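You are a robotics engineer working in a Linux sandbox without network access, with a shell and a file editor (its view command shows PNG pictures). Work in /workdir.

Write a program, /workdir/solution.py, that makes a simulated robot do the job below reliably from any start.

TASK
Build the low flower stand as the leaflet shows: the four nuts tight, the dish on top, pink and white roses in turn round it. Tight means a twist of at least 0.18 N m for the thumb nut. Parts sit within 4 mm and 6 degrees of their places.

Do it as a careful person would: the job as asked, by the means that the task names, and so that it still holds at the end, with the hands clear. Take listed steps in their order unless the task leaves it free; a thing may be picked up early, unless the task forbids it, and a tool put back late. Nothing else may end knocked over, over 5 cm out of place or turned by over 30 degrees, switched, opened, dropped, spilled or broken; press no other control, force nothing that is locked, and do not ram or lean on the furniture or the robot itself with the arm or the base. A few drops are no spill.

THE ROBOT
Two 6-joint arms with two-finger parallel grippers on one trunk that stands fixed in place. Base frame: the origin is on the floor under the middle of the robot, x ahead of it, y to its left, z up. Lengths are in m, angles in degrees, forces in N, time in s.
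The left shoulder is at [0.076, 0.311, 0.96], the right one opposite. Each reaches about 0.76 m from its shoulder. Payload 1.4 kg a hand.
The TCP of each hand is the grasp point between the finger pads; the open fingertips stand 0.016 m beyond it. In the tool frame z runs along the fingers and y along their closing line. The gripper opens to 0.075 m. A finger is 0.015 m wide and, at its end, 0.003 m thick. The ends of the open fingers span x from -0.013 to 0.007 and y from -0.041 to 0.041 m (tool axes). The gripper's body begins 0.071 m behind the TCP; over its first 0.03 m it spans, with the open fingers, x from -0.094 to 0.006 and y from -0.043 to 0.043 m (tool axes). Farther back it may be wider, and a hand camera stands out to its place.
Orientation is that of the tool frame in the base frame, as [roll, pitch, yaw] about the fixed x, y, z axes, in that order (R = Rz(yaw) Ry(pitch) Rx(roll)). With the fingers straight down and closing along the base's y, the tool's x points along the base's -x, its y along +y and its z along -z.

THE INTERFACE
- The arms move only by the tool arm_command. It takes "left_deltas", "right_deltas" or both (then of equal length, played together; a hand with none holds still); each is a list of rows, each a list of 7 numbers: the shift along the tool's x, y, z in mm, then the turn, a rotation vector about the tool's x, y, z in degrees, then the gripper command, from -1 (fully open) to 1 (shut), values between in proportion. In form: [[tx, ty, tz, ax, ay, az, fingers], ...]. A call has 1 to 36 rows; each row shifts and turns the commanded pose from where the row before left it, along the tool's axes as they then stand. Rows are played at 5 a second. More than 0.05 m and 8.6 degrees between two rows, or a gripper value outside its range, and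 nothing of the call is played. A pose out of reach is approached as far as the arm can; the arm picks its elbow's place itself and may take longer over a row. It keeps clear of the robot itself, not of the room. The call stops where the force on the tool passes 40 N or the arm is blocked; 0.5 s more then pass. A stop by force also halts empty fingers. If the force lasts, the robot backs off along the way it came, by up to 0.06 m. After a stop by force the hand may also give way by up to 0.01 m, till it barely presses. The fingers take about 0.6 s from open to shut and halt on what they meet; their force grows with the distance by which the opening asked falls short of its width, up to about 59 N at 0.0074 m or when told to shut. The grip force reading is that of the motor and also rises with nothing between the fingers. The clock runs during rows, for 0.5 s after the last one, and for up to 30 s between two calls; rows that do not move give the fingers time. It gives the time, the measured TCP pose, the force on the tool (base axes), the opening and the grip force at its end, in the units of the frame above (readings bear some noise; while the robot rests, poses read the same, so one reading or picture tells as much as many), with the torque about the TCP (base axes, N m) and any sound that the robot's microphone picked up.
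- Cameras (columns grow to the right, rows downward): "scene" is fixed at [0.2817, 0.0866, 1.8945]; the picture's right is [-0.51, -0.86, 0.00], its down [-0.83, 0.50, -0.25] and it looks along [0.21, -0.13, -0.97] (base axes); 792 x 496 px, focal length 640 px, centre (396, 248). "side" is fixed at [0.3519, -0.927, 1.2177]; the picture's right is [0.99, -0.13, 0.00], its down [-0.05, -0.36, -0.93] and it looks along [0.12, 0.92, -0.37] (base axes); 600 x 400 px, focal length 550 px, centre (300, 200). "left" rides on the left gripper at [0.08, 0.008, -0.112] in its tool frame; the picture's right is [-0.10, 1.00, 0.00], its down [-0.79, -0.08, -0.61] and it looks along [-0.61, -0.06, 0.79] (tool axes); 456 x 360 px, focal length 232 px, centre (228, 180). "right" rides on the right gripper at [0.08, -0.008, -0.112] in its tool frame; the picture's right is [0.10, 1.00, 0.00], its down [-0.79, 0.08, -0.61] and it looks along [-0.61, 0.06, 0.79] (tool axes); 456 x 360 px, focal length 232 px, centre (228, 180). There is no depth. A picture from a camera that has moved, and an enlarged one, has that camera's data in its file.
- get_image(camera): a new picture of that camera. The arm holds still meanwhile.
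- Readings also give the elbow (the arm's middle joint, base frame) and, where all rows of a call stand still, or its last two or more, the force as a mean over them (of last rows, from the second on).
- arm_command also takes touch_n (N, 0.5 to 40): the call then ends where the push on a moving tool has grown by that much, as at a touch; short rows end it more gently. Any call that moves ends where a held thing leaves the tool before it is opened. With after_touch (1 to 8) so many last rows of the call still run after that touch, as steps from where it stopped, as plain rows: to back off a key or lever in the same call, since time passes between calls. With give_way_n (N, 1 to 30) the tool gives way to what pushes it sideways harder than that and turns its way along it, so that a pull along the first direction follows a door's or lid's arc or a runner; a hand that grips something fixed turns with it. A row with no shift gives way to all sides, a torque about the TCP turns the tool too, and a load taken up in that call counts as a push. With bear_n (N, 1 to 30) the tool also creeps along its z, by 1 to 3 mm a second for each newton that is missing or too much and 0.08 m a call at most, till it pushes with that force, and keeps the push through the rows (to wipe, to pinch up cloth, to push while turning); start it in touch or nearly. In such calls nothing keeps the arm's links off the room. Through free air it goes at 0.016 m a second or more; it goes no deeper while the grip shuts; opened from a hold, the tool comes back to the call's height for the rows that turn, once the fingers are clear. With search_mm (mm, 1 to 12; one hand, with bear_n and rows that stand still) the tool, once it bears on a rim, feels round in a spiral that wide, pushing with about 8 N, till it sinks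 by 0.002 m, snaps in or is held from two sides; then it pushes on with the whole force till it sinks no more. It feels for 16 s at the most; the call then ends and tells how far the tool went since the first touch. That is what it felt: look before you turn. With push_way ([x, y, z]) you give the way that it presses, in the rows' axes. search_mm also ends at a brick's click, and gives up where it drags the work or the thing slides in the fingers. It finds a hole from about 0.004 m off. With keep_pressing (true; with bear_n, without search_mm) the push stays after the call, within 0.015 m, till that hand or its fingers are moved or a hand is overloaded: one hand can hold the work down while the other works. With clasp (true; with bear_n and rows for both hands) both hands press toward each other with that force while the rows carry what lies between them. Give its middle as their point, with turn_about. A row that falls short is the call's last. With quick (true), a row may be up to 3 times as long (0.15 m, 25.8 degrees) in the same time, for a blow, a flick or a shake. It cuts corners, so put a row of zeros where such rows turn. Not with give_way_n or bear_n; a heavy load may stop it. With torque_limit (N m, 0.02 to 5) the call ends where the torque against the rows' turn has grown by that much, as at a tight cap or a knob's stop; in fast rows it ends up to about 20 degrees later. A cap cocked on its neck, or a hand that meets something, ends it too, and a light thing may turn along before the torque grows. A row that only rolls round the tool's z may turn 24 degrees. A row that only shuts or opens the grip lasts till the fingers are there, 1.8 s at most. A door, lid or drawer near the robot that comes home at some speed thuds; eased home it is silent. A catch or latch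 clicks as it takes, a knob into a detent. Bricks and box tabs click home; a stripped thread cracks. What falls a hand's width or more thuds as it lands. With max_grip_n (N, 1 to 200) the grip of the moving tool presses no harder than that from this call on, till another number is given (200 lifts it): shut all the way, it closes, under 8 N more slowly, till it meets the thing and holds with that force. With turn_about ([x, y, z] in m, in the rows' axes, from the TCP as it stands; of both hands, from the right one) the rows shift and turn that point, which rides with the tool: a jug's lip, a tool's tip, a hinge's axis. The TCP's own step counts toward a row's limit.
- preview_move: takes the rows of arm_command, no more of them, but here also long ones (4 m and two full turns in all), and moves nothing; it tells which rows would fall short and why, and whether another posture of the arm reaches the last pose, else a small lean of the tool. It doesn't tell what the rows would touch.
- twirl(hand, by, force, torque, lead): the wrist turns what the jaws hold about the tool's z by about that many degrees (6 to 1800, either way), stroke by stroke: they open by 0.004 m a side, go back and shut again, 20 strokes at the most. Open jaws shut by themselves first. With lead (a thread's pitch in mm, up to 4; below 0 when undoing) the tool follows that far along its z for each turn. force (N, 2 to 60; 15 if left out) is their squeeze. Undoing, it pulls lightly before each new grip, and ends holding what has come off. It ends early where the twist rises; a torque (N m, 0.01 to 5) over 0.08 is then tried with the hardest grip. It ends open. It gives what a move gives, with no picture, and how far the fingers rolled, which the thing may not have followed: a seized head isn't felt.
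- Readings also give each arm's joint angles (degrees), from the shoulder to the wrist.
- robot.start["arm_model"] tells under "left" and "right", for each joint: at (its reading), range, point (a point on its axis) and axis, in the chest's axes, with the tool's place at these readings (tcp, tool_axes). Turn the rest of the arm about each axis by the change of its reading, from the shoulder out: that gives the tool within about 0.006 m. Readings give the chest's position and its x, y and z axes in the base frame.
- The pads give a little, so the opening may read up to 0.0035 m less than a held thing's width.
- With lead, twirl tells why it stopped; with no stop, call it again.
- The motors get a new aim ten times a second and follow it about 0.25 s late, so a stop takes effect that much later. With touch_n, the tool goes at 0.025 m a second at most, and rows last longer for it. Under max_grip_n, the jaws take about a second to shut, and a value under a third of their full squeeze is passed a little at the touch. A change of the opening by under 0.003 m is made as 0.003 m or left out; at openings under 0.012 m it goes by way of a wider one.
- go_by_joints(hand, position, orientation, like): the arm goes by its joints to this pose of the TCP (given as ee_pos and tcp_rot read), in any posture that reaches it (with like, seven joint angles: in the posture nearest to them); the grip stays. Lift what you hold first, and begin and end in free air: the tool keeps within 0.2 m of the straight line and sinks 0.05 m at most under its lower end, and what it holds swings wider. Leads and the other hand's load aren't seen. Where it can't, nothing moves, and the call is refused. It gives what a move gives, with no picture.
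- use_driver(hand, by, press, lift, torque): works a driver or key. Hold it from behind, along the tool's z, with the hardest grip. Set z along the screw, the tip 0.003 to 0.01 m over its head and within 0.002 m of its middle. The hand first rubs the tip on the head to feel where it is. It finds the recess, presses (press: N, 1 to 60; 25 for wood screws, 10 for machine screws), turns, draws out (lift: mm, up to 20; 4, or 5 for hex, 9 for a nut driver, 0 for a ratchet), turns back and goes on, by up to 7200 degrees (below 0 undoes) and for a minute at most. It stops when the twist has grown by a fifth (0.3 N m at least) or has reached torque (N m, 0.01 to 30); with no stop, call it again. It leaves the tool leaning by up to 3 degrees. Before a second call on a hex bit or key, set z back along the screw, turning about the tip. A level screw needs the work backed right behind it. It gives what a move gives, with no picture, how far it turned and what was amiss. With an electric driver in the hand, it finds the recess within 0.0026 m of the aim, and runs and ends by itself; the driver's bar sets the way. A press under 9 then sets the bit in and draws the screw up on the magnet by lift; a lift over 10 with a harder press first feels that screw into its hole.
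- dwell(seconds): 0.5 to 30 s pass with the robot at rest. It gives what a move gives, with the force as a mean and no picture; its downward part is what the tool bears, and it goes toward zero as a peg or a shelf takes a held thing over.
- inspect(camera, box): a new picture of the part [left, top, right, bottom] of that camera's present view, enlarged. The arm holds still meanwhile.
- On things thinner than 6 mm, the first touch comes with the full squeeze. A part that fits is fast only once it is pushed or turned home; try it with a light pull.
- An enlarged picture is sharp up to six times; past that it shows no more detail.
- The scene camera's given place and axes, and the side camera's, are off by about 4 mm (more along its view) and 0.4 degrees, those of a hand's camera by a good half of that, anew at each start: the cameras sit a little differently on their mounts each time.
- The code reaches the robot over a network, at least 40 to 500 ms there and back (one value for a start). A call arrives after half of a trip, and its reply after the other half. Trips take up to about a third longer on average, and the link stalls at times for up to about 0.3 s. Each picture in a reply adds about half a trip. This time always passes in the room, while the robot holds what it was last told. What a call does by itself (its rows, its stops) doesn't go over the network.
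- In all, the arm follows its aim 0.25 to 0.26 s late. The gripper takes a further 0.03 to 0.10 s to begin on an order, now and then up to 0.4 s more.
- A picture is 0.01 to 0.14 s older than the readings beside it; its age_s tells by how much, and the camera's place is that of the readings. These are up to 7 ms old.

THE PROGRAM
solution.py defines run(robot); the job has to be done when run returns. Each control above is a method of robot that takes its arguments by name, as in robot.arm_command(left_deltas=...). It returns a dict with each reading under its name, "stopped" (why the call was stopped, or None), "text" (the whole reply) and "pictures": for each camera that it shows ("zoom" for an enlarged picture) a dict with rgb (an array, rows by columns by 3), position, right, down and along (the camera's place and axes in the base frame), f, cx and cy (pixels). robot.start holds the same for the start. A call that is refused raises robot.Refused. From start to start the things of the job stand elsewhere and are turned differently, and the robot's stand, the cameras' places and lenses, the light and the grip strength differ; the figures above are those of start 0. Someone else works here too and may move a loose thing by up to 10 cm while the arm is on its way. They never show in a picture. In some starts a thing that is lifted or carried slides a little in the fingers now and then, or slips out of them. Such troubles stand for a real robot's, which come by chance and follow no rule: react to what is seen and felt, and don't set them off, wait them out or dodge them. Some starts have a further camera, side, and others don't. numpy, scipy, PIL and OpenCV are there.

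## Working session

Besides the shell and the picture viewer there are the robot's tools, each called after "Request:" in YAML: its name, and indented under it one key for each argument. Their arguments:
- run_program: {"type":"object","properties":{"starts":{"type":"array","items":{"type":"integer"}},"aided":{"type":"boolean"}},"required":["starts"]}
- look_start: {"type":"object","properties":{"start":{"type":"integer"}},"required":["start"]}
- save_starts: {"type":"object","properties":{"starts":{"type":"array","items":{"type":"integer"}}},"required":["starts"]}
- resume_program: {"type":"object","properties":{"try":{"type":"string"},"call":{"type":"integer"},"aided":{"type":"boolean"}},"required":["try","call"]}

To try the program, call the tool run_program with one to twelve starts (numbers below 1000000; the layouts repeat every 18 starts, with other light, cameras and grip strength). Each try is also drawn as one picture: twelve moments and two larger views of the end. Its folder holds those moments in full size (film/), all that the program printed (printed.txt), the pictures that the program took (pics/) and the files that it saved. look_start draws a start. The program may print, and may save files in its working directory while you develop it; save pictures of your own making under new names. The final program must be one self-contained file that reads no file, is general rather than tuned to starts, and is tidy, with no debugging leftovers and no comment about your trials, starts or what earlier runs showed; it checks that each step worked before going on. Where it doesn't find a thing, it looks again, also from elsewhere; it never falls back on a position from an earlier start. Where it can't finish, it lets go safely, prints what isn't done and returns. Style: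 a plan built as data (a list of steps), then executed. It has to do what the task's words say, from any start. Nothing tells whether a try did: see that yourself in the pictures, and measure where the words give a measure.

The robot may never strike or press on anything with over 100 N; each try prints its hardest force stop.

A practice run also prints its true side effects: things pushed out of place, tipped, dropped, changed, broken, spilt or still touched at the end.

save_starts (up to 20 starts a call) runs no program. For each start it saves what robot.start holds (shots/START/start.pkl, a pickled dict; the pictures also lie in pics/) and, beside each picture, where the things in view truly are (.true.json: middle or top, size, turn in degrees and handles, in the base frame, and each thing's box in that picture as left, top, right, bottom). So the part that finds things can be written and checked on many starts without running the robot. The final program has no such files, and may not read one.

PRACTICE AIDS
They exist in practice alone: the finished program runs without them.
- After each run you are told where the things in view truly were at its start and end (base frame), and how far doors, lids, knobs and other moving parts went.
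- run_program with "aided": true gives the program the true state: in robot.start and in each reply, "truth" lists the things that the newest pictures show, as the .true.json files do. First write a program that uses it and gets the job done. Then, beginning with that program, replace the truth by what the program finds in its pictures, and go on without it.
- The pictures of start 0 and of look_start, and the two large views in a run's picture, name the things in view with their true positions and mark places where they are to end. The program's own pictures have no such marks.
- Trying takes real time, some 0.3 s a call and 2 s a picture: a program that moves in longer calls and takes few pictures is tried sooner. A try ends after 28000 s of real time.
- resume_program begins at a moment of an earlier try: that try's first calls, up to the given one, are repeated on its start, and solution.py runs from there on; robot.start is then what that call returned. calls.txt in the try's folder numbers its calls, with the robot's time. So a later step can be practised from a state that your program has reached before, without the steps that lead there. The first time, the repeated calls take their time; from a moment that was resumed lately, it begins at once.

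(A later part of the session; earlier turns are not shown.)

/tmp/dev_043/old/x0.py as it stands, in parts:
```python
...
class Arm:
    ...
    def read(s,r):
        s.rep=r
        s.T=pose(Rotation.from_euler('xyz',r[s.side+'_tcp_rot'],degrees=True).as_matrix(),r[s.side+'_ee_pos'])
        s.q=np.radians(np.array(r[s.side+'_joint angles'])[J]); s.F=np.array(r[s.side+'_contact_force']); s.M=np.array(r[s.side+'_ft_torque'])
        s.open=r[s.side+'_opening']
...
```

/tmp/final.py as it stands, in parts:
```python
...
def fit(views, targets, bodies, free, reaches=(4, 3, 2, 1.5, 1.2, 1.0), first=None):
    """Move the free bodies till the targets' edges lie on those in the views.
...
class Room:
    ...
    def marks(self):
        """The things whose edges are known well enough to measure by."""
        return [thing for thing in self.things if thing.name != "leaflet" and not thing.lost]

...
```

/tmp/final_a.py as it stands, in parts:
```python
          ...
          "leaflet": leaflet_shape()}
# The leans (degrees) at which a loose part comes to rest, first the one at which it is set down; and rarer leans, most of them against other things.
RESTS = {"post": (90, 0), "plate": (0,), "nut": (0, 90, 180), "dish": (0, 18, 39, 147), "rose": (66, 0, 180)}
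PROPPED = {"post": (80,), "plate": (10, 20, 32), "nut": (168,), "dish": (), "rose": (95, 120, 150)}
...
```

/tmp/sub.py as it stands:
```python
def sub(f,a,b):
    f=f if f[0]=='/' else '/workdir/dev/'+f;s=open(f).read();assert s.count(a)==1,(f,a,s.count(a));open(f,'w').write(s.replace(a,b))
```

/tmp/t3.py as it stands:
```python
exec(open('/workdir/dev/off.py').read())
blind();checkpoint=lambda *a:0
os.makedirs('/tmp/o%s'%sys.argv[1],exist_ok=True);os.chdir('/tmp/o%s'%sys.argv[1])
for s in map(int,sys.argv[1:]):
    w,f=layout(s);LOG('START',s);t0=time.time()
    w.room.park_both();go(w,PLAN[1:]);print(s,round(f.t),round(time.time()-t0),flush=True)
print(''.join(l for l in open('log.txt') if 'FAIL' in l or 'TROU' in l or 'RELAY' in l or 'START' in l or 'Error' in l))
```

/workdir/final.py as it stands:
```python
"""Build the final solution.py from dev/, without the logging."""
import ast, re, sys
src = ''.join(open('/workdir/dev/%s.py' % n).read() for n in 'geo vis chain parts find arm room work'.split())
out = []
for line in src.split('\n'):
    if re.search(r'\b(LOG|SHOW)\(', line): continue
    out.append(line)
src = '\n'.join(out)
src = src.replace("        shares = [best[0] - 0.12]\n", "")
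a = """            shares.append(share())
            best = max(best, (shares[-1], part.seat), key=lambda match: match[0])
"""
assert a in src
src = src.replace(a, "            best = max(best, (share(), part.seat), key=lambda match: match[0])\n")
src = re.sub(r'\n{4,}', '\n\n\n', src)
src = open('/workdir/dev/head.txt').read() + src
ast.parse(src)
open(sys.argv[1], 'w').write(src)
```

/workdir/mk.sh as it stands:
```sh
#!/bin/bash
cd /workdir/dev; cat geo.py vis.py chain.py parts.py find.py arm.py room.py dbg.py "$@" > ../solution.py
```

```bash
cd /workdir; sed -n 1850,2180p /tmp/final_a.py
```

```text
    def let_go(self, arm, holder):
        arm.release(holder)
        arm.open_to((arm.grip.width + 10) * MM)
        arm.glide(backed(arm.hand.T, 0.05))

    def withdraw(self):
        """Take both hands clear of the things, and the empty ones out of the way."""
        room = self.room
        for arm in sorted(room.arms, key=lambda arm: room.clearance(arm, [arm.q], arm.opening)[0]):
            arm.trim, arm.load = np.zeros(6), arm.grip.weight if arm.held else 0.0
            arm.get_in_step(anyway=True)
            if not arm.held and arm.opening > WIDE * (1 - arm.fingers) / 2 + 1.5 * MM:
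                arm.open_to(arm.opening + 10 * MM)
            if room.clearance(arm, [arm.q], arm.opening)[0] < 5 * MM:
                arm.glide(shifted(arm.hand.T, UP * arm.grip.lift * MM) if arm.held else backed(arm.hand.T, 0.04))
            room.park(arm)


# ---------------------------------------------------------------- the steps of the leaflet

class Builder(Handling):
    """Each step leaves alone what is done already, so that it can be tried again."""

    sockets = ()

    @property
    def base(self):
        return self.room.named("base")[0]

    def loose(self, name, tint=None):
        """The parts of a kind that are not yet in the stand."""
        return [part for part in self.room.named(name) if self.base not in part.lineage() and part.tint == tint]

    def fitted(self, name, place):
        """The part of that kind that the stand has at this place, or None."""
        return next((part for part in self.room.family(self.base) if part.name == name and norm(part.p - place[:3, 3]) < 0.015), None)

    def on_base(self, offset):
        return self.base.T @ upright(offset)

    def leave(self, arm, holder, goal, points):
        """Let go of the part, and see that it stays at its goal."""
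        room, part = self.room, arm.held
        self.let_go(arm, holder)
        part.T = goal
        seen, found = tally(room.look([arm, room.other(arm)], points, {part: doubt(1.0, 1.0)}), body=part)
        if found < 0.3 * seen or not self.sits(part, goal, 1.5):
            part.ride(None)
            raise Trouble(f"the {part.name} has not stayed in its place")
        part.T = spun(goal, wrap(yaw_of(part.T) - yaw_of(goal)) / DEG * (part.name == "dish"))

    def take_stock(self):
        """Find the things, and how the hands and their cameras truly lie."""
        room = self.room
        for arm in room.arms:
            room.park(arm)
            room.find_fingers(arm)
        room.survey()
        for arm in room.arms:
            room.calibrate(arm)
        self.sockets = sorted(SOCKETS, key=lambda socket: -norm(apply(self.base.T, socket)[:2]))

    def fit_post(self, number):
        """Set a post's lowest corner into the socket, push it into the socket's corner, and stand it up there."""
        place = self.on_base(self.sockets[number] + UP * SOCKET_FLOOR)
        if self.fitted("post", place):
            return
        arm, goal = self.fetch(self.loose("post"), place)
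        post, mouth = arm.held, shifted(goal, UP * (SOCKET_TOP - SOCKET_FLOOR))
        points = around(mouth[:3, 3], 0.02, -0.02, 0.06)
        self.carry(arm, shifted(mouth, UP * 0.015), points)

        def leaning(corner, inside, lean, height):
            R = rot(np.cross(UP, unit(corner)) * lean * DEG)
            return pose(R @ mouth[:3, :3], mouth[:3, 3] + (corner * (6 - inside) + UP * height - R @ corner * 6) * MM)

        corners = sorted((mouth[:3, :3] @ (a, b, 0) for a, b in CORNERS), key=lambda way: way @ arm.hand.T[:3, 2])
        for corner in [way for way in corners if self.fits(arm, leaning(way, 3, 10, 2))][:2] * 2:
            self.hover(arm, leaning(corner, 3, 10, 3), points, 1.5 * MM)
            self.press(arm, [(leaning(corner, 3, 10, -1), -1.5 * s * UP) for s in (0.3, 0.6, 1, 1, 1)]
                       + [(leaning(corner, 3 - 3 * s, 10, -2), 1.3 * s * corner - 1.5 * UP) for s in (0.2, 0.4, 0.6, 0.8, 1, 1, 1, 1)]
                       + [(leaning(corner, 0, 10 - 10 * s, -3), (1.3 - 0.5 * s) * corner - (1.5 + s) * UP) for s in np.linspace(0.1, 1, 10)]
                       + [(leaning(corner, 0, 0, -5), s * corner - 2.5 * UP) for s in (0.55, 0.3, 0, 0, 0)])
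            miss = twist_to(mouth, post.T)
            if miss[2] < -5 * MM and norm(miss[:2]) < 8 * MM:
                self.sink(arm, goal, 4)
                if self.sight(arm, points) and self.sits(post, goal):
                    return self.leave(arm, self.base, goal, points)
            self.raise_to(arm, shifted(mouth, UP * 0.014), points)
        raise Trouble("the post does not go into its socket")

    def lay_plate(self):
        place = self.on_base(UP * (SOCKET_FLOOR + SHOULDER))
        if not self.fitted("plate", place):
            arm, goal = self.fetch(self.loose("plate"), place)
            points = around(goal[:3, 3], 0.085, -0.04, 0.03)
            self.carry(arm, shifted(goal, UP * 0.026), points)
            self.lower(arm, goal, STUD_TIP - SHOULDER, points, 3)
            self.leave(arm, self.base, goal, points)

    def start_nut(self, place):
        """Set a nut on its stud and give it its first turn. Returns the arm, which is still round the nut."""
        arm, goal = self.fetch(self.loose("nut"), shifted(place, UP * THREAD))
        nut, points = arm.held, around(place[:3, 3], 0.03, -0.02, 0.03)
        self.carry(arm, shifted(goal, UP * 0.02), points)
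        self.lower(arm, goal, STUD_TIP - SHOULDER - PLATE_TOP - THREAD, points, 1.5)
        grasp = inv(nut.seat)
        path = self.swing(arm, goal, grasp, 0, -max(self.arcs(arm, nut, goal, grasp)[0], STEP))
        self.make_room(arm, path)
        arm.follow(path, force=-1.5 * UP)
        arm.release(self.base)
        nut.T = goal
        return arm

    def swing(self, arm, T, grasp, start, end):
        return [arm.solve(spun(T, azimuth) @ grasp) for azimuth in np.linspace(start, end, int(abs(end - start) / 8) + 2)]

    def make_room(self, arm, path):
        if self.room.clearance(arm, path, 46 * MM, self.room.things, False).min() < 15 * MM:
            self.room.park(self.room.other(arm))

    def nut_height(self, arm, nut, place):
        """How far the nut stands above its seat."""
        nut.T, helper = upright((*place[:2, 3], nut.p[2])), self.room.other(arm)
        for unsure in (1.5, 4):
            counts = self.room.look([arm] + [helper] * (not self.room.parked(helper)), around(place[:3, 3], 0.04, -0.03, 0.03),
                                    {nut: doubt(unsure / 3, 1, unsure)})
            seen, found = tally(counts, body=nut)
            if found > max(10, 0.4 * seen):
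                return nut.p[2] - place[2, 3]
        nut.ride(None)
        raise Trouble("the nut is not seen on its stud")

    def best_stroke(self, arms, nut, place):
        """The longest stroke on a nut: its arc, arm, grasp and first pose."""
        grip, level, strokes = GRIPS["nut"]._replace(pinch=(5, 15)), shifted(place, UP * 1 * MM), []
        for arm, tilt in itertools.product(arms, grip.tilts):
            arcs = self.arcs(arm, nut, level, hold(grip, 0, tilt))
            strokes.append((arcs.max(), arm, hold(grip, 0, tilt), spun(level, AZIMUTHS[np.argmax(arcs)])))
        return max(strokes, key=lambda stroke: stroke[0] * DICE.uniform(1 - self.whim, 1))

    def screw_nut(self, number):
        """Run a nut down in light strokes, and tighten it with the hardest grip."""
        room, place = self.room, self.on_base(self.sockets[number] + UP * (SOCKET_FLOOR + SHOULDER + PLATE_TOP))
        starter = None if self.fitted("nut", place) else self.start_nut(place)
        nut = self.fitted("nut", place)
        arc, arm, grasp, start = self.best_stroke(room.arms, nut, place)
        if starter and self.best_stroke([starter], nut, place)[0] >= 0.7 * arc:
            arc, arm, grasp, start = self.best_stroke([starter], nut, place)
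        if arc < 3 * STEP:
            raise Trouble("no hand has room to turn the nut")
        if arm is not starter or arm.hand.T[2, 0] > -0.3:
            self.withdraw()
            arm.open_to(46 * MM)
            entry = max((spun(start, -turn) @ grasp for turn in np.arange(0, arc, STEP)), key=lambda H: self.ease(arm, nut, H, 46))
            room.travel(arm, backed(entry, 0.04))
            self.nut_height(arm, nut, place)
            arm.glide(entry)
        self.make_room(arm, self.swing(arm, start, grasp, 0, -arc))
        height = nut.p[2] - place[2, 3]
        for stroke in range(int(10 * 360 / arc)):
            if stroke % 4 == 3:
                height = self.nut_height(arm, nut, place)
            arm.open_to(46 * MM, later=True)
            ahead = apply(inv(start), arm.hand.p + arm.hand.T[:3, 2])
            path = self.swing(arm, start, grasp, (math.atan2(ahead[1], ahead[0]) / DEG - 90) % -360 + 90, 0)
            arm.follow(path, 0.06, quick=True, max_grip_n=200)
            arm.learn_trim(path[-1])
            arm.get_in_step(anyway=norm(arm.hand.p - arm.pose_at(path[-1])[:3, 3]) > 7 * MM)
            if height > 0.2 * MM:
                turn, starting = min(arc, 360 * height / PITCH), height > THREAD - 1 * MM
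                arm.open_to((GRIPS["nut"].width - 2.5) * MM, later=True)
                path = self.swing(arm, start, grasp, 0, -turn)
                arm.follow(path, 0.033 if starting else 0.05, force=-(1.5 if starting else 0.3) * UP, quick=not starting)
                height -= PITCH * turn / 360
                nut.T = shifted(place, UP * max(height, 0))
            elif self.tighten(arm, self.swing(arm, start, grasp, 0, -arc)):
                break
        else:
            raise Trouble("the nut does not get tight")
        arm.open_to(46 * MM)
        arm.glide(backed(arm.hand.T, 0.05))
        if abs(self.nut_height(arm, nut, place)) > 1.5 * MM:
            raise Trouble("the nut is not down on the plate")
        nut.T = place

    def tighten(self, arm, path):
        """Turn along the path bit by bit with the hardest grip. Returns whether the twist has shown the nut tight."""
        arm.open_to(0, later=True)
        twists = []
        for q in path[1:]:
            if arm.play([q + arm.offset(q)]):
                return False
            if arm.wrench[5] > TIGHT:
                arm.shiver(q, size=1.0, rows=6)
                twists.append(arm.wrench[5])
                if max(twists) > TIGHT or sum(twist > FAIRLY_TIGHT for twist in twists) > 1:
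                    return True
        return False

    def set_dish(self):
        plate, dish = self.room.named("plate")[0], self.room.named("dish")[0]
        place = plate.T @ upright(UP * PLATE_TOP)
        points = around(place[:3, 3], 0.075, -0.01, 0.09)
        if not self.fitted("dish", place):
            arm, goal = self.fetch([dish], place)
            self.carry(arm, shifted(goal, UP * 0.036), points)
            self.lower(arm, goal, BOSS_TOP - PLATE_TOP, points, 3)
            self.leave(arm, plate, goal, points)
        for _ in range(4):
            self.room.find_holes(dish)
            if abs(self.dish_error()) < 6:
                return
            self.turn_dish(self.dish_error())
        raise Trouble("the dish does not turn true")

    def square_dish(self):
        """The dish's pose, turned by whole holes to where its axes come nearest to the base's."""
        dish = self.room.named("dish")[0]
        return spun(dish.T, 45 * round(wrap(yaw_of(self.base.T) - yaw_of(dish.T)) / (45 * DEG)))

    def dish_error(self):
        """By how many degrees the dish has to be turned."""
        return wrap(yaw_of(self.base.T) - yaw_of(self.square_dish())) / DEG

    def rose_place(self, number):
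        return self.square_dish() @ upright(HOLES[number] + UP * (FOAM - STEM_DEPTH))

    def plant_rose(self, tint, number):
        room, dish = self.room, self.room.named("dish")[0]
        if not self.fitted("rose", self.rose_place(number)):
            arm, goal = self.fetch(self.loose("rose", tint), self.rose_place(number))
            seat, points = inv(dish.T) @ goal, around(goal[:3, 3], 0.04, 0.01, 0.09)
            self.carry(arm, shifted(goal, UP * (STEM_DEPTH + 0.012)), points)
            room.look([arm, room.other(arm)], around(dish.p, 0.085, -0.02, 0.09), {dish: doubt(0.5, 1.0, 0.01, 0.01)})
            self.lower(arm, dish.T @ seat, STEM_DEPTH, points, 2)
            self.leave(arm, dish, dish.T @ seat, points)

    def check_top(self):
        """Look the top over from both hands. Set in anew a rose that doesn't sit, and turn the dish true."""
        room, dish = self.room, self.room.named("dish")[0]
        points = around(dish.p, 0.085, -0.02, 0.1)
        for _ in range(4):
            for tint, number in ROSES:
                self.plant_rose(tint, number)
            for arm in room.arms:
                room.glance(arm, dish.p + UP * 0.03, 32, 0.3)
            seen, found = tally(room.look(room.arms, points, {dish: doubt(0.5, 2, 0.01, 0.01)}), body=dish)
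            if found < max(40, 0.4 * seen):
                raise Trouble("the dish is not seen on the plate")
            seats = {rose: rose.seat for rose in room.named("rose")}
            counts = room.look(room.arms, points, {rose: doubt(1, 1, 2) for rose in seats})
            for rose, seat in seats.items():
                seen, found = tally(counts, body=rose)
                if seen > 25 and (found < 0.2 * seen or not self.sits(rose, dish.T @ seat, 2)):
                    rose.ride(None)
                else:
                    rose.seat = seat
            if not all(rose.holder for rose in seats):
                room.review()
            elif abs(self.dish_error()) > 2:
                self.turn_dish(self.dish_error())
            else:
                return
        raise Trouble("the top does not come right")

    def turn_dish(self, degrees):
        """Turn the dish on its boss by the flower in its middle."""
        dish, plate = self.room.named("dish")[0], self.room.named("plate")[0]
        goal = spun(dish.T, degrees)
        option = self.handiest([dish], goal, [GRIPS["dish"]._replace(period=360)])
        if option.ease <= 0:
            raise Trouble("no hand has room to turn the dish")
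        self.grip(option)
        arm = option.arm
        arm.load = 0.0
        path = self.swing(arm, upright(dish.p, yaw_of(goal)), inv(dish.seat), wrap(yaw_of(dish.T) - yaw_of(goal)) / DEG, 0)
        arm.follow(path, 0.008)
        arm.shiver(path[-1])
        self.let_go(arm, plate)
        dish.T = goal

    def do(self, action, *details):
        """Do a step; where it goes wrong, clear the view, look round and try another way. Returns whether it is done."""
        for attempt in range(8):
            self.whim = min(0.2 * attempt, 0.6)
            try:
                if attempt:
                    self.withdraw()
                if self.sockets:
                    self.room.review()
                if attempt % 3 == 0 and attempt and self.holding():
                    self.relay([self.holding().held])
                action(self, *details)
                return True
            except (Trouble, self.room.robot.Refused, ValueError) as trouble:
                print("Trouble:", trouble)
        return False

    def clear_away(self):
        """Set down what is still in a hand, and park both."""
        self.withdraw()
        if self.holding():
            self.relay([self.holding().held])
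            self.withdraw()


ROSES = [("pink", number) for number in (0, 2, 4, 6)] + [("white", number) for number in (1, 3, 5, 7)]
PLAN = [
    ("finding the things", Builder.take_stock),
    *[(f"post {number + 1}", Builder.fit_post, number) for number in range(4)],
    ("the plate", Builder.lay_plate),
    *[(f"nut {number + 1}", Builder.screw_nut, number) for number in range(4)],
    ("the dish", Builder.set_dish),
    *[(f"the {tint} rose in hole {number + 1}", Builder.plant_rose, tint, number) for tint, number in ROSES],
    ("the last check", Builder.check_top),
]


def run(robot):
    builder = Builder(Room(robot))
    undone = list(itertools.dropwhile(lambda step: builder.do(*step[1:]), PLAN))
    for thing in builder.room.things:
        thing.lost = False
    if not builder.do(Builder.clear_away):
        print("The hands are not clear.")
    print("Not done: " + ", ".join(step[0] for step in undone) if undone else "The flower stand is built.")
```

```bash
cd /workdir; export OMP_NUM_THREADS=1; cat > /tmp/ed2.py <<'E'
exec(open('/tmp/sub.py').read())
sub('parts.py',"# The leans (degrees) at which a loose part comes to rest, first the one at which it is set down; and rarer leans, most of them against other things.",
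"# The leans (degrees) at which a loose part comes to rest, first the one at which it is set down;\n# and rarer leans, most of them against other things.")
s=open('/workdir/final.py').read()
s=s.replace("src = re.sub(r'\\n{4,}'","""for a, b in (("        best = max(options, key=lambda option: option.ease)\\n        return best\\n", "        return max(options, key=lambda option: option.ease)\\n"),
             ("        share, T = max(results, key=lambda result: result[0])\\n        return share, T\\n", "        return max(results, key=lambda result: result[0])\\n")):
    assert a in src
    src = src.replace(a, b)
src = re.sub(r'\\n+(# -{20})', r'\\n\\n\\n\\1', src)
src = re.sub(r'\\n{4,}'""")
open('/workdir/final.py','w').write(s)
E
python /tmp/ed2.py; rm -rf /tmp/dev_044; cp -r dev /tmp/dev_044; sleep 20; cat /tmp/t3_5.txt /tmp/t3_12.txt | cut -c1-200; python final.py /workdir/solution.py; diff /tmp/final_a.py solution.py; python -c "import ast;ast.parse(open('/workdir/solution.py').read())"; python - <<'E'
import ast,re,collections
src=open('/workdir/solution.py').read()
t=ast.parse(src)
names=collections.Counter(re.findall(r'[A-Za-z_][A-Za-z_0-9]*',src))
for n in ast.walk(t):
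    if isinstance(n,(ast.FunctionDef,ast.ClassDef)) and names[n.name]<2: print('unused def',n.name)
for n in t.body:
    if isinstance(n,ast.Assign):
        for x in ast.walk(n.targets[0]):
            if isinstance(x,ast.Name) and names[x.id]<2: print('unused const',x.id)
for f in ast.walk(t):
    if isinstance(f,ast.FunctionDef):
        st={x.id for x in ast.walk(f) if isinstance(x,ast.Name) and isinstance(x.ctx,ast.Store)}|{a.arg for a in f.args.args}
        ld={x.id for x in ast.walk(f) if isinstance(x,ast.Name) and isinstance(x.ctx,ast.Load)}
        u=st-ld-{'_','self'}
        if u: print(f.name,u)
print(max(len(l) for l in src.split('\n')))
E
```

```text
451a452,453
> 
> 
609c611,612
< # The leans (degrees) at which a loose part comes to rest, first the one at which it is set down; and rarer leans, most of them against other things.
---
> # The leans (degrees) at which a loose part comes to rest, first the one at which it is set down;
> # and rarer leans, most of them against other things.
1158,1159c1161
<         share, T = max(results, key=lambda result: result[0])
<         return share, T
---
>         return max(results, key=lambda result: result[0])
1634,1635c1636
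<         best = max(options, key=lambda option: option.ease)
<         return best
---
>         return max(options, key=lambda option: option.ease)
unused def run
survey {'counts'}
145
```

```bash
cd /workdir; export OMP_NUM_THREADS=1; python - <<'E'
s=open('/workdir/final.py').read()
s=s.replace("""return max(results, key=lambda result: result[0])\\n")):""","""return max(results, key=lambda result: result[0])\\n"),
             ("        counts = fit(views, [thing for thing in self.marks() if thing.name", "        fit(views, [thing for thing in self.marks() if thing.name")):""")
open('/workdir/final.py','w').write(s)
E
python final.py /workdir/solution.py; grep -n "fit(views, \[thing for" solution.py; sleep 25; cat /tmp/t3_5.txt /tmp/t3_12.txt | cut -c1-200; pgrep -af t3.py; awk 'length>135{print FILENAME": "FNR": "length}' solution.py
```

```text
1040:        fit(views, [thing for thing in self.marks() if thing.name != "rose"], self.things, free, (6, 4, 3, 2, 1.5, 1.2))
12 2087 72
[0 0] START 12

solution.py: 857: 136
solution.py: 1179: 145
solution.py: 1182: 137
solution.py: 1712: 144
solution.py: 1933: 140
```

```bash
cd /workdir; sleep 15; cat /tmp/t3_5.txt | cut -c1-200; cp solution.py /tmp/final_044.py
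```

```text
5 2195 82
[0 0] START 5
[0 0] RELAY nut [ 0.41 -0.03  0.74] 0
```

Request:
run_program:
  starts: [89,90,91,92,93,94,95,96,97,98,99,100]

```text
start 89: the program ran to its end; ended at 3088 s after 1236 calls; force stops 0; side effects: none; picture: runs/044_start89/film.png
truly, at the start (base frame, m): gilt post middle [0.564, 0.162, 0.84], turned -96.0 degrees; gilt post middle [0.51, 0.168, 0.84], turned -96.0 degrees; gilt post middle [0.457, 0.173, 0.84], turned -96.0 degrees; gilt post middle [0.403, 0.178, 0.84], turned -96.0 degrees; gilt top plate middle [0.677, 0.325, 0.751], turned -101.0 degrees; flower dish middle [0.637, -0.209, 0.792], turned -84.0 degrees; pink silk rose middle [0.493, -0.164, 0.776], turned -94.0 degrees; white silk rose middle [0.433, -0.159, 0.776], turned -94.0 degrees; pink silk rose middle [0.489, -0.224, 0.776], turned -94.0 degrees; white silk rose middle [0.429, -0.219, 0.776], turned -94.0 degrees; pink silk rose middle [0.485, -0.283, 0.776], turned -94.0 degrees; white silk rose middle [0.425, -0.279, 0.776], turned -94.0 degrees; pink silk rose middle [0.48, -0.343, 0.776], turned -94.0 degrees; white silk rose middle [0.42, -0.339, 0.776], turned -94.0 degrees; thumb nut middle [0.371, 0.292, 0.751], turned -88.0 degrees; thumb nut middle [0.447, 0.354, 0.751], turned -76.0 degrees
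truly, at the end (base frame, m): gilt post middle [0.474, 0.066, 0.836], turned -92.0 degrees; gilt post middle [0.474, -0.066, 0.836], turned -93.0 degrees; gilt post middle [0.606, 0.066, 0.836], turned -93.0 degrees; gilt post middle [0.606, -0.066, 0.836], turned 178.0 degrees; gilt top plate middle [0.539, 0.001, 0.925], turned 180.0 degrees; flower dish middle [0.538, 0.0, 0.969], turned 1.0 degrees; pink silk rose middle [0.592, 0.023, 0.979], turned -149.0 degrees; white silk rose middle [0.561, 0.054, 0.979], turned -60.0 degrees; pink silk rose middle [0.562, -0.053, 0.979], turned -150.0 degrees; white silk rose middle [0.593, -0.021, 0.979], turned 15.0 degrees; pink silk rose middle [0.486, -0.023, 0.979], turned -14.0 degrees; white silk rose middle [0.516, -0.054, 0.979], turned -40.0 degrees; pink silk rose middle [0.516, 0.053, 0.979], turned -75.0 degrees; white silk rose middle [0.484, 0.021, 0.979], turned 59.0 degrees; thumb nut middle [0.606, -0.066, 0.928], turned -112.0 degrees; thumb nut middle [0.606, 0.066, 0.928], turned -83.0 degrees
Trouble: the nut has slipped out of the fingers
Trouble: the dish has slipped out of the fingers
Trouble: the dish has slipped out of the fingers
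Trouble: the dish lies badly in the fingers
Trouble: the dish does not go onto its place
The flower stand is built.

start 90: the program ran to its end; ended at 2354 s after 1105 calls; force stops 0; side effects: none; picture: runs/044_start90/film.png
truly, at the start (base frame, m): gilt post middle [0.706, 0.147, 0.84], turned -105.0 degrees; gilt post middle [0.654, 0.161, 0.84], turned -105.0 degrees; gilt post middle [0.601, 0.175, 0.84], turned -105.0 degrees; gilt post middle [0.549, 0.188, 0.84], turned -105.0 degrees; gilt top plate middle [0.651, 0.359, 0.751], turned -97.0 degrees; flower dish middle [0.657, -0.215, 0.792], turned -105.0 degrees; pink silk rose middle [0.425, -0.165, 0.776], turned -79.0 degrees; white silk rose middle [0.367, -0.176, 0.776], turned -79.0 degrees; pink silk rose middle [0.437, -0.223, 0.776], turned -79.0 degrees; white silk rose middle [0.378, -0.235, 0.776], turned -79.0 degrees; pink silk rose middle [0.449, -0.282, 0.776], turned -79.0 degrees; white silk rose middle [0.39, -0.294, 0.776], turned -79.0 degrees; pink silk rose middle [0.461, -0.341, 0.776], turned -79.0 degrees; white silk rose middle [0.402, -0.353, 0.776], turned -79.0 degrees; thumb nut middle [0.398, 0.273, 0.751], turned -77.0 degrees; thumb nut middle [0.508, 0.386, 0.751], turned -116.0 degrees
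truly, at the end (base frame, m): gilt post middle [0.475, 0.066, 0.836], turned -91.0 degrees; gilt post middle [0.474, -0.066, 0.836], turned -92.0 degrees; gilt post middle [0.606, 0.066, 0.836], turned -92.0 degrees; gilt post middle [0.606, -0.066, 0.836], turned -92.0 degrees; gilt top plate middle [0.54, 0.0, 0.925], turned -90.0 degrees; flower dish middle [0.54, -0.001, 0.969], turned -90.0 degrees; pink silk rose middle [0.594, 0.023, 0.979], turned -149.0 degrees; white silk rose middle [0.562, 0.053, 0.979], turned -31.0 degrees; pink silk rose middle [0.518, 0.052, 0.979], turned -46.0 degrees; white silk rose middle [0.486, 0.021, 0.979], turned 52.0 degrees; pink silk rose middle [0.486, -0.023, 0.979], turned -15.0 degrees; white silk rose middle [0.518, -0.054, 0.979], turned -30.0 degrees; pink silk rose middle [0.562, -0.053, 0.979], turned 29.0 degrees; white silk rose middle [0.593, -0.023, 0.979], turned 38.0 degrees; thumb nut middle [0.606, 0.066, 0.928], turned -95.0 degrees; thumb nut middle [0.475, 0.065, 0.928], turned -90.0 degrees
Trouble: the nut is not where it was
The flower stand is built.

start 91: the program ran to its end; ended at 2795 s after 1170 calls; force stops 1, the hardest at 40 N; side effects: none; picture: runs/044_start91/film.png
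truly, at the start (base frame, m): gilt post middle [0.608, 0.16, 0.84], turned -85.0 degrees; gilt post middle [0.555, 0.155, 0.84], turned -85.0 degrees; gilt post middle [0.501, 0.151, 0.84], turned -85.0 degrees; gilt post middle [0.447, 0.146, 0.84], turned -85.0 degrees; gilt top plate middle [0.664, 0.331, 0.751], turned -104.0 degrees; flower dish middle [0.637, -0.203, 0.792], turned -97.0 degrees; pink silk rose middle [0.489, -0.199, 0.776], turned -105.0 degrees; white silk rose middle [0.431, -0.183, 0.776], turned -105.0 degrees; pink silk rose middle [0.473, -0.257, 0.776], turned -105.0 degrees; white silk rose middle [0.415, -0.241, 0.776], turned -105.0 degrees; pink silk rose middle [0.457, -0.314, 0.776], turned -105.0 degrees; white silk rose middle [0.399, -0.298, 0.776], turned -105.0 degrees; pink silk rose middle [0.441, -0.372, 0.776], turned -105.0 degrees; white silk rose middle [0.383, -0.356, 0.776], turned -105.0 degrees; thumb nut middle [0.376, 0.232, 0.751], turned -104.0 degrees; thumb nut middle [0.398, 0.376, 0.751], turned -85.0 degrees
truly, at the end (base frame, m): gilt post middle [0.474, 0.066, 0.836], turned -91.0 degrees; gilt post middle [0.474, -0.066, 0.836], turned -92.0 degrees; gilt post middle [0.605, 0.067, 0.836], turned -91.0 degrees; gilt post middle [0.606, -0.065, 0.836], turned -91.0 degrees; gilt top plate middle [0.539, 0.0, 0.925], turned -180.0 degrees; flower dish middle [0.538, 0.001, 0.969], turned -91.0 degrees; pink silk rose middle [0.593, 0.022, 0.979], turned -142.0 degrees; white silk rose middle [0.562, 0.054, 0.979], turned -62.0 degrees; pink silk rose middle [0.56, -0.053, 0.979], turned -129.0 degrees; white silk rose middle [0.591, -0.022, 0.979], turned -122.0 degrees; pink silk rose middle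 [0.485, -0.02, 0.979], turned -143.0 degrees; white silk rose middle [0.515, -0.053, 0.979], turned 156.0 degrees; pink silk rose middle [0.518, 0.055, 0.979], turned -69.0 degrees; white silk rose middle [0.486, 0.024, 0.979], turned 51.0 degrees; thumb nut middle [0.606, -0.065, 0.928], turned -81.0 degrees; thumb nut middle [0.605, 0.067, 0.928], turned -123.0 degrees
The flower stand is built.

start 92: the program ran to its end; ended at 2461 s after 1082 calls; force stops 0; side effects: none; picture: runs/044_start92/film.png
truly, at the start (base frame, m): gilt post middle [0.644, 0.158, 0.84], turned -98.0 degrees; gilt post middle [0.591, 0.165, 0.84], turned -98.0 degrees; gilt post middle [0.537, 0.173, 0.84], turned -98.0 degrees; gilt post middle [0.484, 0.18, 0.84], turned -98.0 degrees; gilt top plate middle [0.719, 0.33, 0.751], turned -77.0 degrees; flower dish middle [0.646, -0.225, 0.792], turned -105.0 degrees; pink silk rose middle [0.48, -0.153, 0.776], turned -91.0 degrees; white silk rose middle [0.42, -0.153, 0.776], turned -91.0 degrees; pink silk rose middle [0.479, -0.213, 0.776], turned -91.0 degrees; white silk rose middle [0.419, -0.213, 0.776], turned -91.0 degrees; pink silk rose middle [0.478, -0.273, 0.776], turned -91.0 degrees; white silk rose middle [0.418, -0.273, 0.776], turned -91.0 degrees; pink silk rose middle [0.478, -0.333, 0.776], turned -91.0 degrees; white silk rose middle [0.418, -0.333, 0.776], turned -91.0 degrees; thumb nut middle [0.367, 0.275, 0.751], turned -90.0 degrees; thumb nut middle [0.436, 0.386, 0.751], turned -100.0 degrees
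truly, at the end (base frame, m): gilt post middle [0.473, -0.066, 0.836], turned -93.0 degrees; gilt post middle [0.474, 0.067, 0.836], turned -92.0 degrees; gilt post middle [0.605, -0.065, 0.836], turned -90.0 degrees; gilt post middle [0.606, 0.066, 0.836], turned -92.0 degrees; gilt top plate middle [0.539, 0.0, 0.925], turned -90.0 degrees; flower dish middle [0.539, 0.0, 0.969], turned -137.0 degrees; pink silk rose middle [0.593, 0.021, 0.979], turned -151.0 degrees; white silk rose middle [0.563, 0.052, 0.979], turned -46.0 degrees; pink silk rose middle [0.56, -0.054, 0.979], turned -23.0 degrees; white silk rose middle [0.592, -0.023, 0.979], turned 21.0 degrees; pink silk rose middle [0.484, -0.021, 0.979], turned -17.0 degrees; white silk rose middle [0.515, -0.052, 0.979], turned -46.0 degrees; pink silk rose middle [0.518, 0.055, 0.979], turned -75.0 degrees; white silk rose middle [0.486, 0.024, 0.979], turned 58.0 degrees; thumb nut middle [0.606, 0.066, 0.928], turned -128.0 degrees; thumb nut middle [0.474, 0.067, 0.928], turned -95.0 degrees
The flower stand is built.

start 93: the program ran to its end; ended at 2471 s after 1130 calls; force stops 0; side effects: none; picture: runs/044_start93/film.png
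truly, at the start (base frame, m): gilt post middle [0.71, 0.162, 0.84], turned -92.0 degrees; gilt post middle [0.656, 0.164, 0.84], turned -92.0 degrees; gilt post middle [0.602, 0.166, 0.84], turned -92.0 degrees; gilt post middle [0.548, 0.167, 0.84], turned -92.0 degrees; gilt top plate middle [0.642, 0.316, 0.751], turned -74.0 degrees; flower dish middle [0.631, -0.189, 0.792], turned -90.0 degrees; pink silk rose middle [0.508, -0.219, 0.776], turned -107.0 degrees; white silk rose middle [0.451, -0.201, 0.776], turned -107.0 degrees; pink silk rose middle [0.49, -0.276, 0.776], turned -107.0 degrees; white silk rose middle [0.433, -0.258, 0.776], turned -107.0 degrees; pink silk rose middle [0.472, -0.333, 0.776], turned -107.0 degrees; white silk rose middle [0.415, -0.315, 0.776], turned -107.0 degrees; pink silk rose middle [0.454, -0.39, 0.776], turned -107.0 degrees; white silk rose middle [0.397, -0.372, 0.776], turned -107.0 degrees; thumb nut middle [0.405, 0.194, 0.751], turned -52.0 degrees; thumb nut middle [0.353, 0.275, 0.751], turned -93.0 degrees
truly, at the end (base frame, m): gilt post middle [0.474, -0.066, 0.836], turned -93.0 degrees; gilt post middle [0.474, 0.066, 0.836], turned -91.0 degrees; gilt post middle [0.606, -0.066, 0.836], turned -92.0 degrees; gilt post middle [0.606, 0.066, 0.836], turned -91.0 degrees; gilt top plate middle [0.539, -0.001, 0.925], turned -90.0 degrees; flower dish middle [0.538, -0.001, 0.969], turned -91.0 degrees; pink silk rose middle [0.592, 0.021, 0.979], turned -150.0 degrees; white silk rose middle [0.561, 0.052, 0.979], turned -67.0 degrees; pink silk rose middle [0.56, -0.054, 0.979], turned -151.0 degrees; white silk rose middle [0.591, -0.024, 0.979], turned -120.0 degrees; pink silk rose middle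 [0.485, -0.022, 0.979], turned -144.0 degrees; white silk rose middle [0.516, -0.054, 0.979], turned -54.0 degrees; pink silk rose middle [0.517, 0.053, 0.979], turned -77.0 degrees; white silk rose middle [0.485, 0.022, 0.979], turned 51.0 degrees; thumb nut middle [0.606, -0.066, 0.928], turned -16.0 degrees; thumb nut middle [0.606, 0.066, 0.928], turned -144.0 degrees
The flower stand is built.

start 94: the program ran to its end; ended at 2296 s after 1043 calls; force stops 0; side effects: none; picture: runs/044_start94/film.png
truly, at the start (base frame, m): gilt post middle [0.639, 0.169, 0.84], turned -80.0 degrees; gilt post middle [0.586, 0.16, 0.84], turned -80.0 degrees; gilt post middle [0.533, 0.15, 0.84], turned -80.0 degrees; gilt post middle [0.48, 0.141, 0.84], turned -80.0 degrees; gilt top plate middle [0.669, 0.364, 0.751], turned -94.0 degrees; flower dish middle [0.642, -0.183, 0.792], turned -94.0 degrees; pink silk rose middle [0.491, -0.137, 0.776], turned -99.0 degrees; white silk rose middle [0.432, -0.127, 0.776], turned -99.0 degrees; pink silk rose middle [0.481, -0.196, 0.776], turned -99.0 degrees; white silk rose middle [0.422, -0.186, 0.776], turned -99.0 degrees; pink silk rose middle [0.471, -0.255, 0.776], turned -99.0 degrees; white silk rose middle [0.412, -0.245, 0.776], turned -99.0 degrees; pink silk rose middle [0.462, -0.314, 0.776], turned -99.0 degrees; white silk rose middle [0.402, -0.305, 0.776], turned -99.0 degrees; thumb nut middle [0.447, 0.241, 0.751], turned -101.0 degrees; thumb nut middle [0.402, 0.308, 0.751], turned -81.0 degrees
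truly, at the end (base frame, m): gilt post middle [0.474, -0.066, 0.836], turned -92.0 degrees; gilt post middle [0.474, 0.066, 0.836], turned -93.0 degrees; gilt post middle [0.605, -0.065, 0.836], turned -90.0 degrees; gilt post middle [0.606, 0.066, 0.836], turned -91.0 degrees; gilt top plate middle [0.539, 0.0, 0.925], turned -90.0 degrees; flower dish middle [0.539, 0.0, 0.969], turned -88.0 degrees; pink silk rose middle [0.592, 0.024, 0.979], turned -165.0 degrees; white silk rose middle [0.56, 0.054, 0.979], turned -131.0 degrees; pink silk rose middle [0.563, -0.053, 0.979], turned -148.0 degrees; white silk rose middle [0.593, -0.021, 0.979], turned 17.0 degrees; pink silk rose middle [0.486, -0.024, 0.979], turned -148.0 degrees; white silk rose middle [0.519, -0.055, 0.979], turned 160.0 degrees; pink silk rose middle [0.515, 0.053, 0.979], turned -73.0 degrees; white silk rose middle [0.485, 0.021, 0.979], turned 47.0 degrees; thumb nut middle [0.605, -0.065, 0.928], turned -87.0 degrees; thumb nut middle [0.474, 0.066, 0.928], turned -70.0 degrees
The flower stand is built.

start 95: the program ran to its end; ended at 2535 s after 1207 calls; force stops 0; side effects: none; picture: runs/044_start95/film.png
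truly, at the start (base frame, m): gilt post middle [0.689, 0.189, 0.84], turned -90.0 degrees; gilt post middle [0.635, 0.188, 0.84], turned -90.0 degrees; gilt post middle [0.581, 0.188, 0.84], turned -90.0 degrees; gilt post middle [0.527, 0.187, 0.84], turned -90.0 degrees; gilt top plate middle [0.694, 0.347, 0.751], turned -77.0 degrees; flower dish middle [0.711, -0.245, 0.792], turned -102.0 degrees; pink silk rose middle [0.518, -0.159, 0.776], turned -108.0 degrees; white silk rose middle [0.461, -0.141, 0.776], turned -108.0 degrees; pink silk rose middle [0.5, -0.216, 0.776], turned -108.0 degrees; white silk rose middle [0.443, -0.198, 0.776], turned -108.0 degrees; pink silk rose middle [0.482, -0.273, 0.776], turned -108.0 degrees; white silk rose middle [0.425, -0.255, 0.776], turned -108.0 degrees; pink silk rose middle [0.464, -0.33, 0.776], turned -108.0 degrees; white silk rose middle [0.406, -0.312, 0.776], turned -108.0 degrees; thumb nut middle [0.404, 0.195, 0.751], turned -113.0 degrees; thumb nut middle [0.478, 0.38, 0.751], turned -85.0 degrees
truly, at the end (base frame, m): gilt post middle [0.525, 0.067, 0.836], turned -91.0 degrees; gilt post middle [0.524, -0.065, 0.836], turned -93.0 degrees; gilt post middle [0.657, 0.066, 0.836], turned -92.0 degrees; gilt post middle [0.656, -0.066, 0.836], turned -91.0 degrees; gilt top plate middle [0.59, 0.0, 0.925], turned -90.0 degrees; flower dish middle [0.59, -0.001, 0.969], turned -91.0 degrees; pink silk rose middle [0.644, 0.02, 0.979], turned -143.0 degrees; white silk rose middle [0.614, 0.053, 0.979], turned -54.0 degrees; pink silk rose middle [0.611, -0.055, 0.979], turned -152.0 degrees; white silk rose middle [0.567, -0.054, 0.979], turned -48.0 degrees; pink silk rose middle [0.536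, -0.021, 0.979], turned -152.0 degrees; white silk rose middle [0.644, -0.024, 0.979], turned -123.0 degrees; pink silk rose middle [0.569, 0.054, 0.979], turned -68.0 degrees; white silk rose middle [0.537, 0.023, 0.979], turned -114.0 degrees; thumb nut middle [0.656, -0.065, 0.928], turned -106.0 degrees; thumb nut middle [0.525, 0.066, 0.928], turned -59.0 degrees
The flower stand is built.

start 96: the program ran to its end; ended at 2493 s after 1058 calls; force stops 0; side effects: none; picture: runs/044_start96/film.png
truly, at the start (base frame, m): gilt post middle [0.545, 0.179, 0.84], turned -82.0 degrees; gilt post middle [0.491, 0.172, 0.84], turned -82.0 degrees; gilt post middle [0.438, 0.164, 0.84], turned -82.0 degrees; gilt post middle [0.384, 0.157, 0.84], turned -82.0 degrees; gilt top plate middle [0.709, 0.259, 0.751], turned -86.0 degrees; flower dish middle [0.662, -0.231, 0.792], turned -94.0 degrees; pink silk rose middle [0.443, -0.151, 0.776], turned -74.0 degrees; white silk rose middle [0.385, -0.168, 0.776], turned -74.0 degrees; pink silk rose middle [0.459, -0.209, 0.776], turned -74.0 degrees; white silk rose middle [0.401, -0.225, 0.776], turned -74.0 degrees; pink silk rose middle [0.475, -0.267, 0.776], turned -74.0 degrees; white silk rose middle [0.418, -0.283, 0.776], turned -74.0 degrees; pink silk rose middle [0.492, -0.324, 0.776], turned -74.0 degrees; white silk rose middle [0.434, -0.341, 0.776], turned -74.0 degrees; thumb nut middle [0.426, 0.308, 0.751], turned -68.0 degrees; thumb nut middle [0.532, 0.375, 0.751], turned -59.0 degrees
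truly, at the end (base frame, m): gilt post middle [0.474, 0.066, 0.836], turned -92.0 degrees; gilt post middle [0.475, -0.066, 0.836], turned -91.0 degrees; gilt post middle [0.605, 0.066, 0.836], turned -90.0 degrees; gilt post middle [0.606, -0.065, 0.836], turned -1.0 degrees; gilt top plate middle [0.54, 0.001, 0.925], turned -90.0 degrees; flower dish middle [0.539, 0.001, 0.969], turned -45.0 degrees; pink silk rose middle [0.593, 0.022, 0.979], turned -149.0 degrees; white silk rose middle [0.562, 0.054, 0.979], turned -31.0 degrees; pink silk rose middle [0.516, 0.055, 0.979], turned -40.0 degrees; white silk rose middle [0.485, 0.023, 0.979], turned 59.0 degrees; pink silk rose middle [0.486, -0.022, 0.979], turned 36.0 degrees; white silk rose middle [0.517, -0.053, 0.979], turned -23.0 degrees; pink silk rose middle [0.561, -0.053, 0.979], turned 52.0 degrees; white silk rose middle [0.593, -0.021, 0.979], turned 37.0 degrees; thumb nut middle [0.475, -0.066, 0.928], turned -61.0 degrees; thumb nut middle [0.474, 0.066, 0.928], turned -44.0 degrees
Trouble: the nut is not where it was
Trouble: the dish has slipped out of the fingers
The flower stand is built.

start 97: the program ran to its end; ended at 2358 s after 1047 calls; force stops 0; side effects: none; picture: runs/044_start97/film.png
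truly, at the start (base frame, m): gilt post middle [0.68, 0.14, 0.84], turned -101.0 degrees; gilt post middle [0.627, 0.15, 0.84], turned -101.0 degrees; gilt post middle [0.574, 0.16, 0.84], turned -101.0 degrees; gilt post middle [0.521, 0.17, 0.84], turned -101.0 degrees; gilt top plate middle [0.642, 0.337, 0.751], turned -102.0 degrees; flower dish middle [0.647, -0.213, 0.792], turned -88.0 degrees; pink silk rose middle [0.513, -0.196, 0.776], turned -101.0 degrees; white silk rose middle [0.454, -0.185, 0.776], turned -101.0 degrees; pink silk rose middle [0.501, -0.255, 0.776], turned -101.0 degrees; white silk rose middle [0.442, -0.244, 0.776], turned -101.0 degrees; pink silk rose middle [0.489, -0.314, 0.776], turned -101.0 degrees; white silk rose middle [0.43, -0.302, 0.776], turned -101.0 degrees; pink silk rose middle [0.477, -0.373, 0.776], turned -101.0 degrees; white silk rose middle [0.419, -0.361, 0.776], turned -101.0 degrees; thumb nut middle [0.396, 0.231, 0.751], turned -111.0 degrees; thumb nut middle [0.417, 0.356, 0.751], turned -59.0 degrees
truly, at the end (base frame, m): gilt post middle [0.474, -0.066, 0.836], turned -93.0 degrees; gilt post middle [0.474, 0.066, 0.836], turned -91.0 degrees; gilt post middle [0.606, -0.066, 0.836], turned -92.0 degrees; gilt post middle [0.606, 0.066, 0.836], turned -92.0 degrees; gilt top plate middle [0.54, -0.001, 0.925], turned 180.0 degrees; flower dish middle [0.54, -0.001, 0.969], turned -89.0 degrees; pink silk rose middle [0.592, 0.023, 0.979], turned -141.0 degrees; white silk rose middle [0.562, 0.052, 0.979], turned -74.0 degrees; pink silk rose middle [0.563, -0.054, 0.979], turned -142.0 degrees; white silk rose middle [0.593, -0.023, 0.979], turned -121.0 degrees; pink silk rose middle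 [0.486, -0.024, 0.979], turned -150.0 degrees; white silk rose middle [0.518, -0.055, 0.979], turned -44.0 degrees; pink silk rose middle [0.517, 0.052, 0.979], turned -75.0 degrees; white silk rose middle [0.485, 0.02, 0.979], turned 59.0 degrees; thumb nut middle [0.606, 0.066, 0.928], turned -136.0 degrees; thumb nut middle [0.474, 0.066, 0.928], turned -43.0 degrees
The flower stand is built.

start 98: the program ran to its end; ended at 2505 s after 1014 calls; force stops 0; side effects: none; picture: runs/044_start98/film.png
truly, at the start (base frame, m): gilt post middle [0.62, 0.134, 0.84], turned -98.0 degrees; gilt post middle [0.567, 0.141, 0.84], turned -98.0 degrees; gilt post middle [0.513, 0.148, 0.84], turned -98.0 degrees; gilt post middle [0.46, 0.156, 0.84], turned -98.0 degrees; gilt top plate middle [0.649, 0.316, 0.751], turned -89.0 degrees; flower dish middle [0.635, -0.187, 0.792], turned -93.0 degrees; pink silk rose middle [0.508, -0.174, 0.776], turned -106.0 degrees; white silk rose middle [0.45, -0.157, 0.776], turned -106.0 degrees; pink silk rose middle [0.491, -0.232, 0.776], turned -106.0 degrees; white silk rose middle [0.434, -0.215, 0.776], turned -106.0 degrees; pink silk rose middle [0.474, -0.289, 0.776], turned -106.0 degrees; white silk rose middle [0.417, -0.273, 0.776], turned -106.0 degrees; pink silk rose middle [0.458, -0.347, 0.776], turned -106.0 degrees; white silk rose middle [0.4, -0.33, 0.776], turned -106.0 degrees; thumb nut middle [0.366, 0.313, 0.751], turned -83.0 degrees; thumb nut middle [0.446, 0.32, 0.751], turned -118.0 degrees
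truly, at the end (base frame, m): gilt post middle [0.474, 0.066, 0.836], turned -92.0 degrees; gilt post middle [0.474, -0.066, 0.836], turned -91.0 degrees; gilt post middle [0.606, 0.066, 0.836], turned -91.0 degrees; gilt post middle [0.606, -0.066, 0.836], turned -90.0 degrees; gilt top plate middle [0.539, -0.001, 0.925], turned -90.0 degrees; flower dish middle [0.539, -0.001, 0.969], turned -89.0 degrees; pink silk rose middle [0.592, 0.023, 0.979], turned -148.0 degrees; white silk rose middle [0.56, 0.053, 0.979], turned -91.0 degrees; pink silk rose middle [0.562, -0.053, 0.979], turned -134.0 degrees; white silk rose middle [0.594, -0.022, 0.979], turned -119.0 degrees; pink silk rose middle [0.486, -0.025, 0.979], turned -142.0 degrees; white silk rose middle [0.519, -0.054, 0.979], turned 159.0 degrees; pink silk rose middle [0.516, 0.053, 0.979], turned -75.0 degrees; white silk rose middle [0.486, 0.019, 0.979], turned -111.0 degrees; thumb nut middle [0.606, 0.066, 0.928], turned -131.0 degrees; thumb nut middle [0.474, -0.066, 0.928], turned -134.0 degrees
Trouble: the plate is not where it was
The flower stand is built.

start 99: the program ran to its end; ended at 2764 s after 1065 calls; force stops 0; side effects: none; picture: runs/044_start99/film.png
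truly, at the start (base frame, m): gilt post middle [0.615, 0.141, 0.84], turned -88.0 degrees; gilt post middle [0.561, 0.139, 0.84], turned -88.0 degrees; gilt post middle [0.507, 0.136, 0.84], turned -88.0 degrees; gilt post middle [0.453, 0.134, 0.84], turned -88.0 degrees; gilt top plate middle [0.669, 0.277, 0.751], turned -93.0 degrees; flower dish middle [0.638, -0.238, 0.792], turned -74.0 degrees; pink silk rose middle [0.443, -0.156, 0.776], turned -84.0 degrees; white silk rose middle [0.383, -0.163, 0.776], turned -84.0 degrees; pink silk rose middle [0.449, -0.216, 0.776], turned -84.0 degrees; white silk rose middle [0.39, -0.222, 0.776], turned -84.0 degrees; pink silk rose middle [0.456, -0.275, 0.776], turned -84.0 degrees; white silk rose middle [0.396, -0.282, 0.776], turned -84.0 degrees; pink silk rose middle [0.462, -0.335, 0.776], turned -84.0 degrees; white silk rose middle [0.403, -0.342, 0.776], turned -84.0 degrees; thumb nut middle [0.413, 0.228, 0.751], turned -111.0 degrees; thumb nut middle [0.374, 0.376, 0.751], turned -106.0 degrees
truly, at the end (base frame, m): gilt post middle [0.474, -0.066, 0.836], turned -92.0 degrees; gilt post middle [0.474, 0.066, 0.836], turned -91.0 degrees; gilt post middle [0.606, -0.065, 0.836], turned -90.0 degrees; gilt post middle [0.606, 0.066, 0.836], turned -92.0 degrees; gilt top plate middle [0.54, 0.0, 0.925], turned -90.0 degrees; flower dish middle [0.54, 0.0, 0.969], turned -90.0 degrees; pink silk rose middle [0.593, 0.022, 0.979], turned -149.0 degrees; white silk rose middle [0.563, 0.053, 0.979], turned -23.0 degrees; pink silk rose middle [0.487, -0.022, 0.979], turned -15.0 degrees; white silk rose middle [0.517, -0.054, 0.979], turned -45.0 degrees; pink silk rose middle [0.518, 0.054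, 0.979], turned -76.0 degrees; white silk rose middle [0.487, 0.022, 0.979], turned 60.0 degrees; pink silk rose middle [0.561, -0.053, 0.979], turned 53.0 degrees; white silk rose middle [0.594, -0.022, 0.979], turned 38.0 degrees; thumb nut middle [0.605, -0.065, 0.928], turned -84.0 degrees; thumb nut middle [0.474, 0.066, 0.928], turned -98.0 degrees
The flower stand is built.

start 100: the program ran to its end; ended at 2530 s after 1149 calls; force stops 0; side effects: none; picture: runs/044_start100/film.png
truly, at the start (base frame, m): gilt post middle [0.599, 0.153, 0.84], turned -91.0 degrees; gilt post middle [0.545, 0.155, 0.84], turned -91.0 degrees; gilt post middle [0.491, 0.156, 0.84], turned -91.0 degrees; gilt post middle [0.437, 0.157, 0.84], turned -91.0 degrees; gilt top plate middle [0.693, 0.354, 0.751], turned -90.0 degrees; flower dish middle [0.636, -0.25, 0.792], turned -92.0 degrees; pink silk rose middle [0.512, -0.15, 0.776], turned -89.0 degrees; white silk rose middle [0.452, -0.151, 0.776], turned -89.0 degrees; pink silk rose middle [0.513, -0.21, 0.776], turned -89.0 degrees; white silk rose middle [0.453, -0.211, 0.776], turned -89.0 degrees; pink silk rose middle [0.514, -0.27, 0.776], turned -89.0 degrees; white silk rose middle [0.454, -0.271, 0.776], turned -89.0 degrees; pink silk rose middle [0.515, -0.33, 0.776], turned -89.0 degrees; white silk rose middle [0.455, -0.331, 0.776], turned -89.0 degrees; thumb nut middle [0.55, 0.225, 0.751], turned -90.0 degrees; thumb nut middle [0.508, 0.398, 0.751], turned -126.0 degrees
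truly, at the end (base frame, m): gilt post middle [0.474, 0.066, 0.836], turned -93.0 degrees; gilt post middle [0.474, -0.066, 0.836], turned -92.0 degrees; gilt post middle [0.606, 0.066, 0.836], turned -92.0 degrees; gilt post middle [0.606, -0.066, 0.836], turned -91.0 degrees; gilt top plate middle [0.539, 0.001, 0.925], turned -90.0 degrees; flower dish middle [0.538, 0.0, 0.969], turned -88.0 degrees; pink silk rose middle [0.591, 0.024, 0.979], turned -148.0 degrees; white silk rose middle [0.56, 0.054, 0.979], turned -73.0 degrees; pink silk rose middle [0.562, -0.053, 0.979], turned 9.0 degrees; white silk rose middle [0.593, -0.02, 0.979], turned 9.0 degrees; pink silk rose middle [0.514, 0.052, 0.979], turned -66.0 degrees; white silk rose middle [0.484, 0.02, 0.979], turned 53.0 degrees; pink silk rose middle [0.485, -0.024, 0.979], turned -6.0 degrees; white silk rose middle [0.518, -0.053, 0.979], turned -28.0 degrees; thumb nut middle [0.474, 0.066, 0.928], turned 13.0 degrees; thumb nut middle [0.474, -0.066, 0.928], turned -137.0 degrees
Trouble: the post does not come to rest over its place
The flower stand is built.
```

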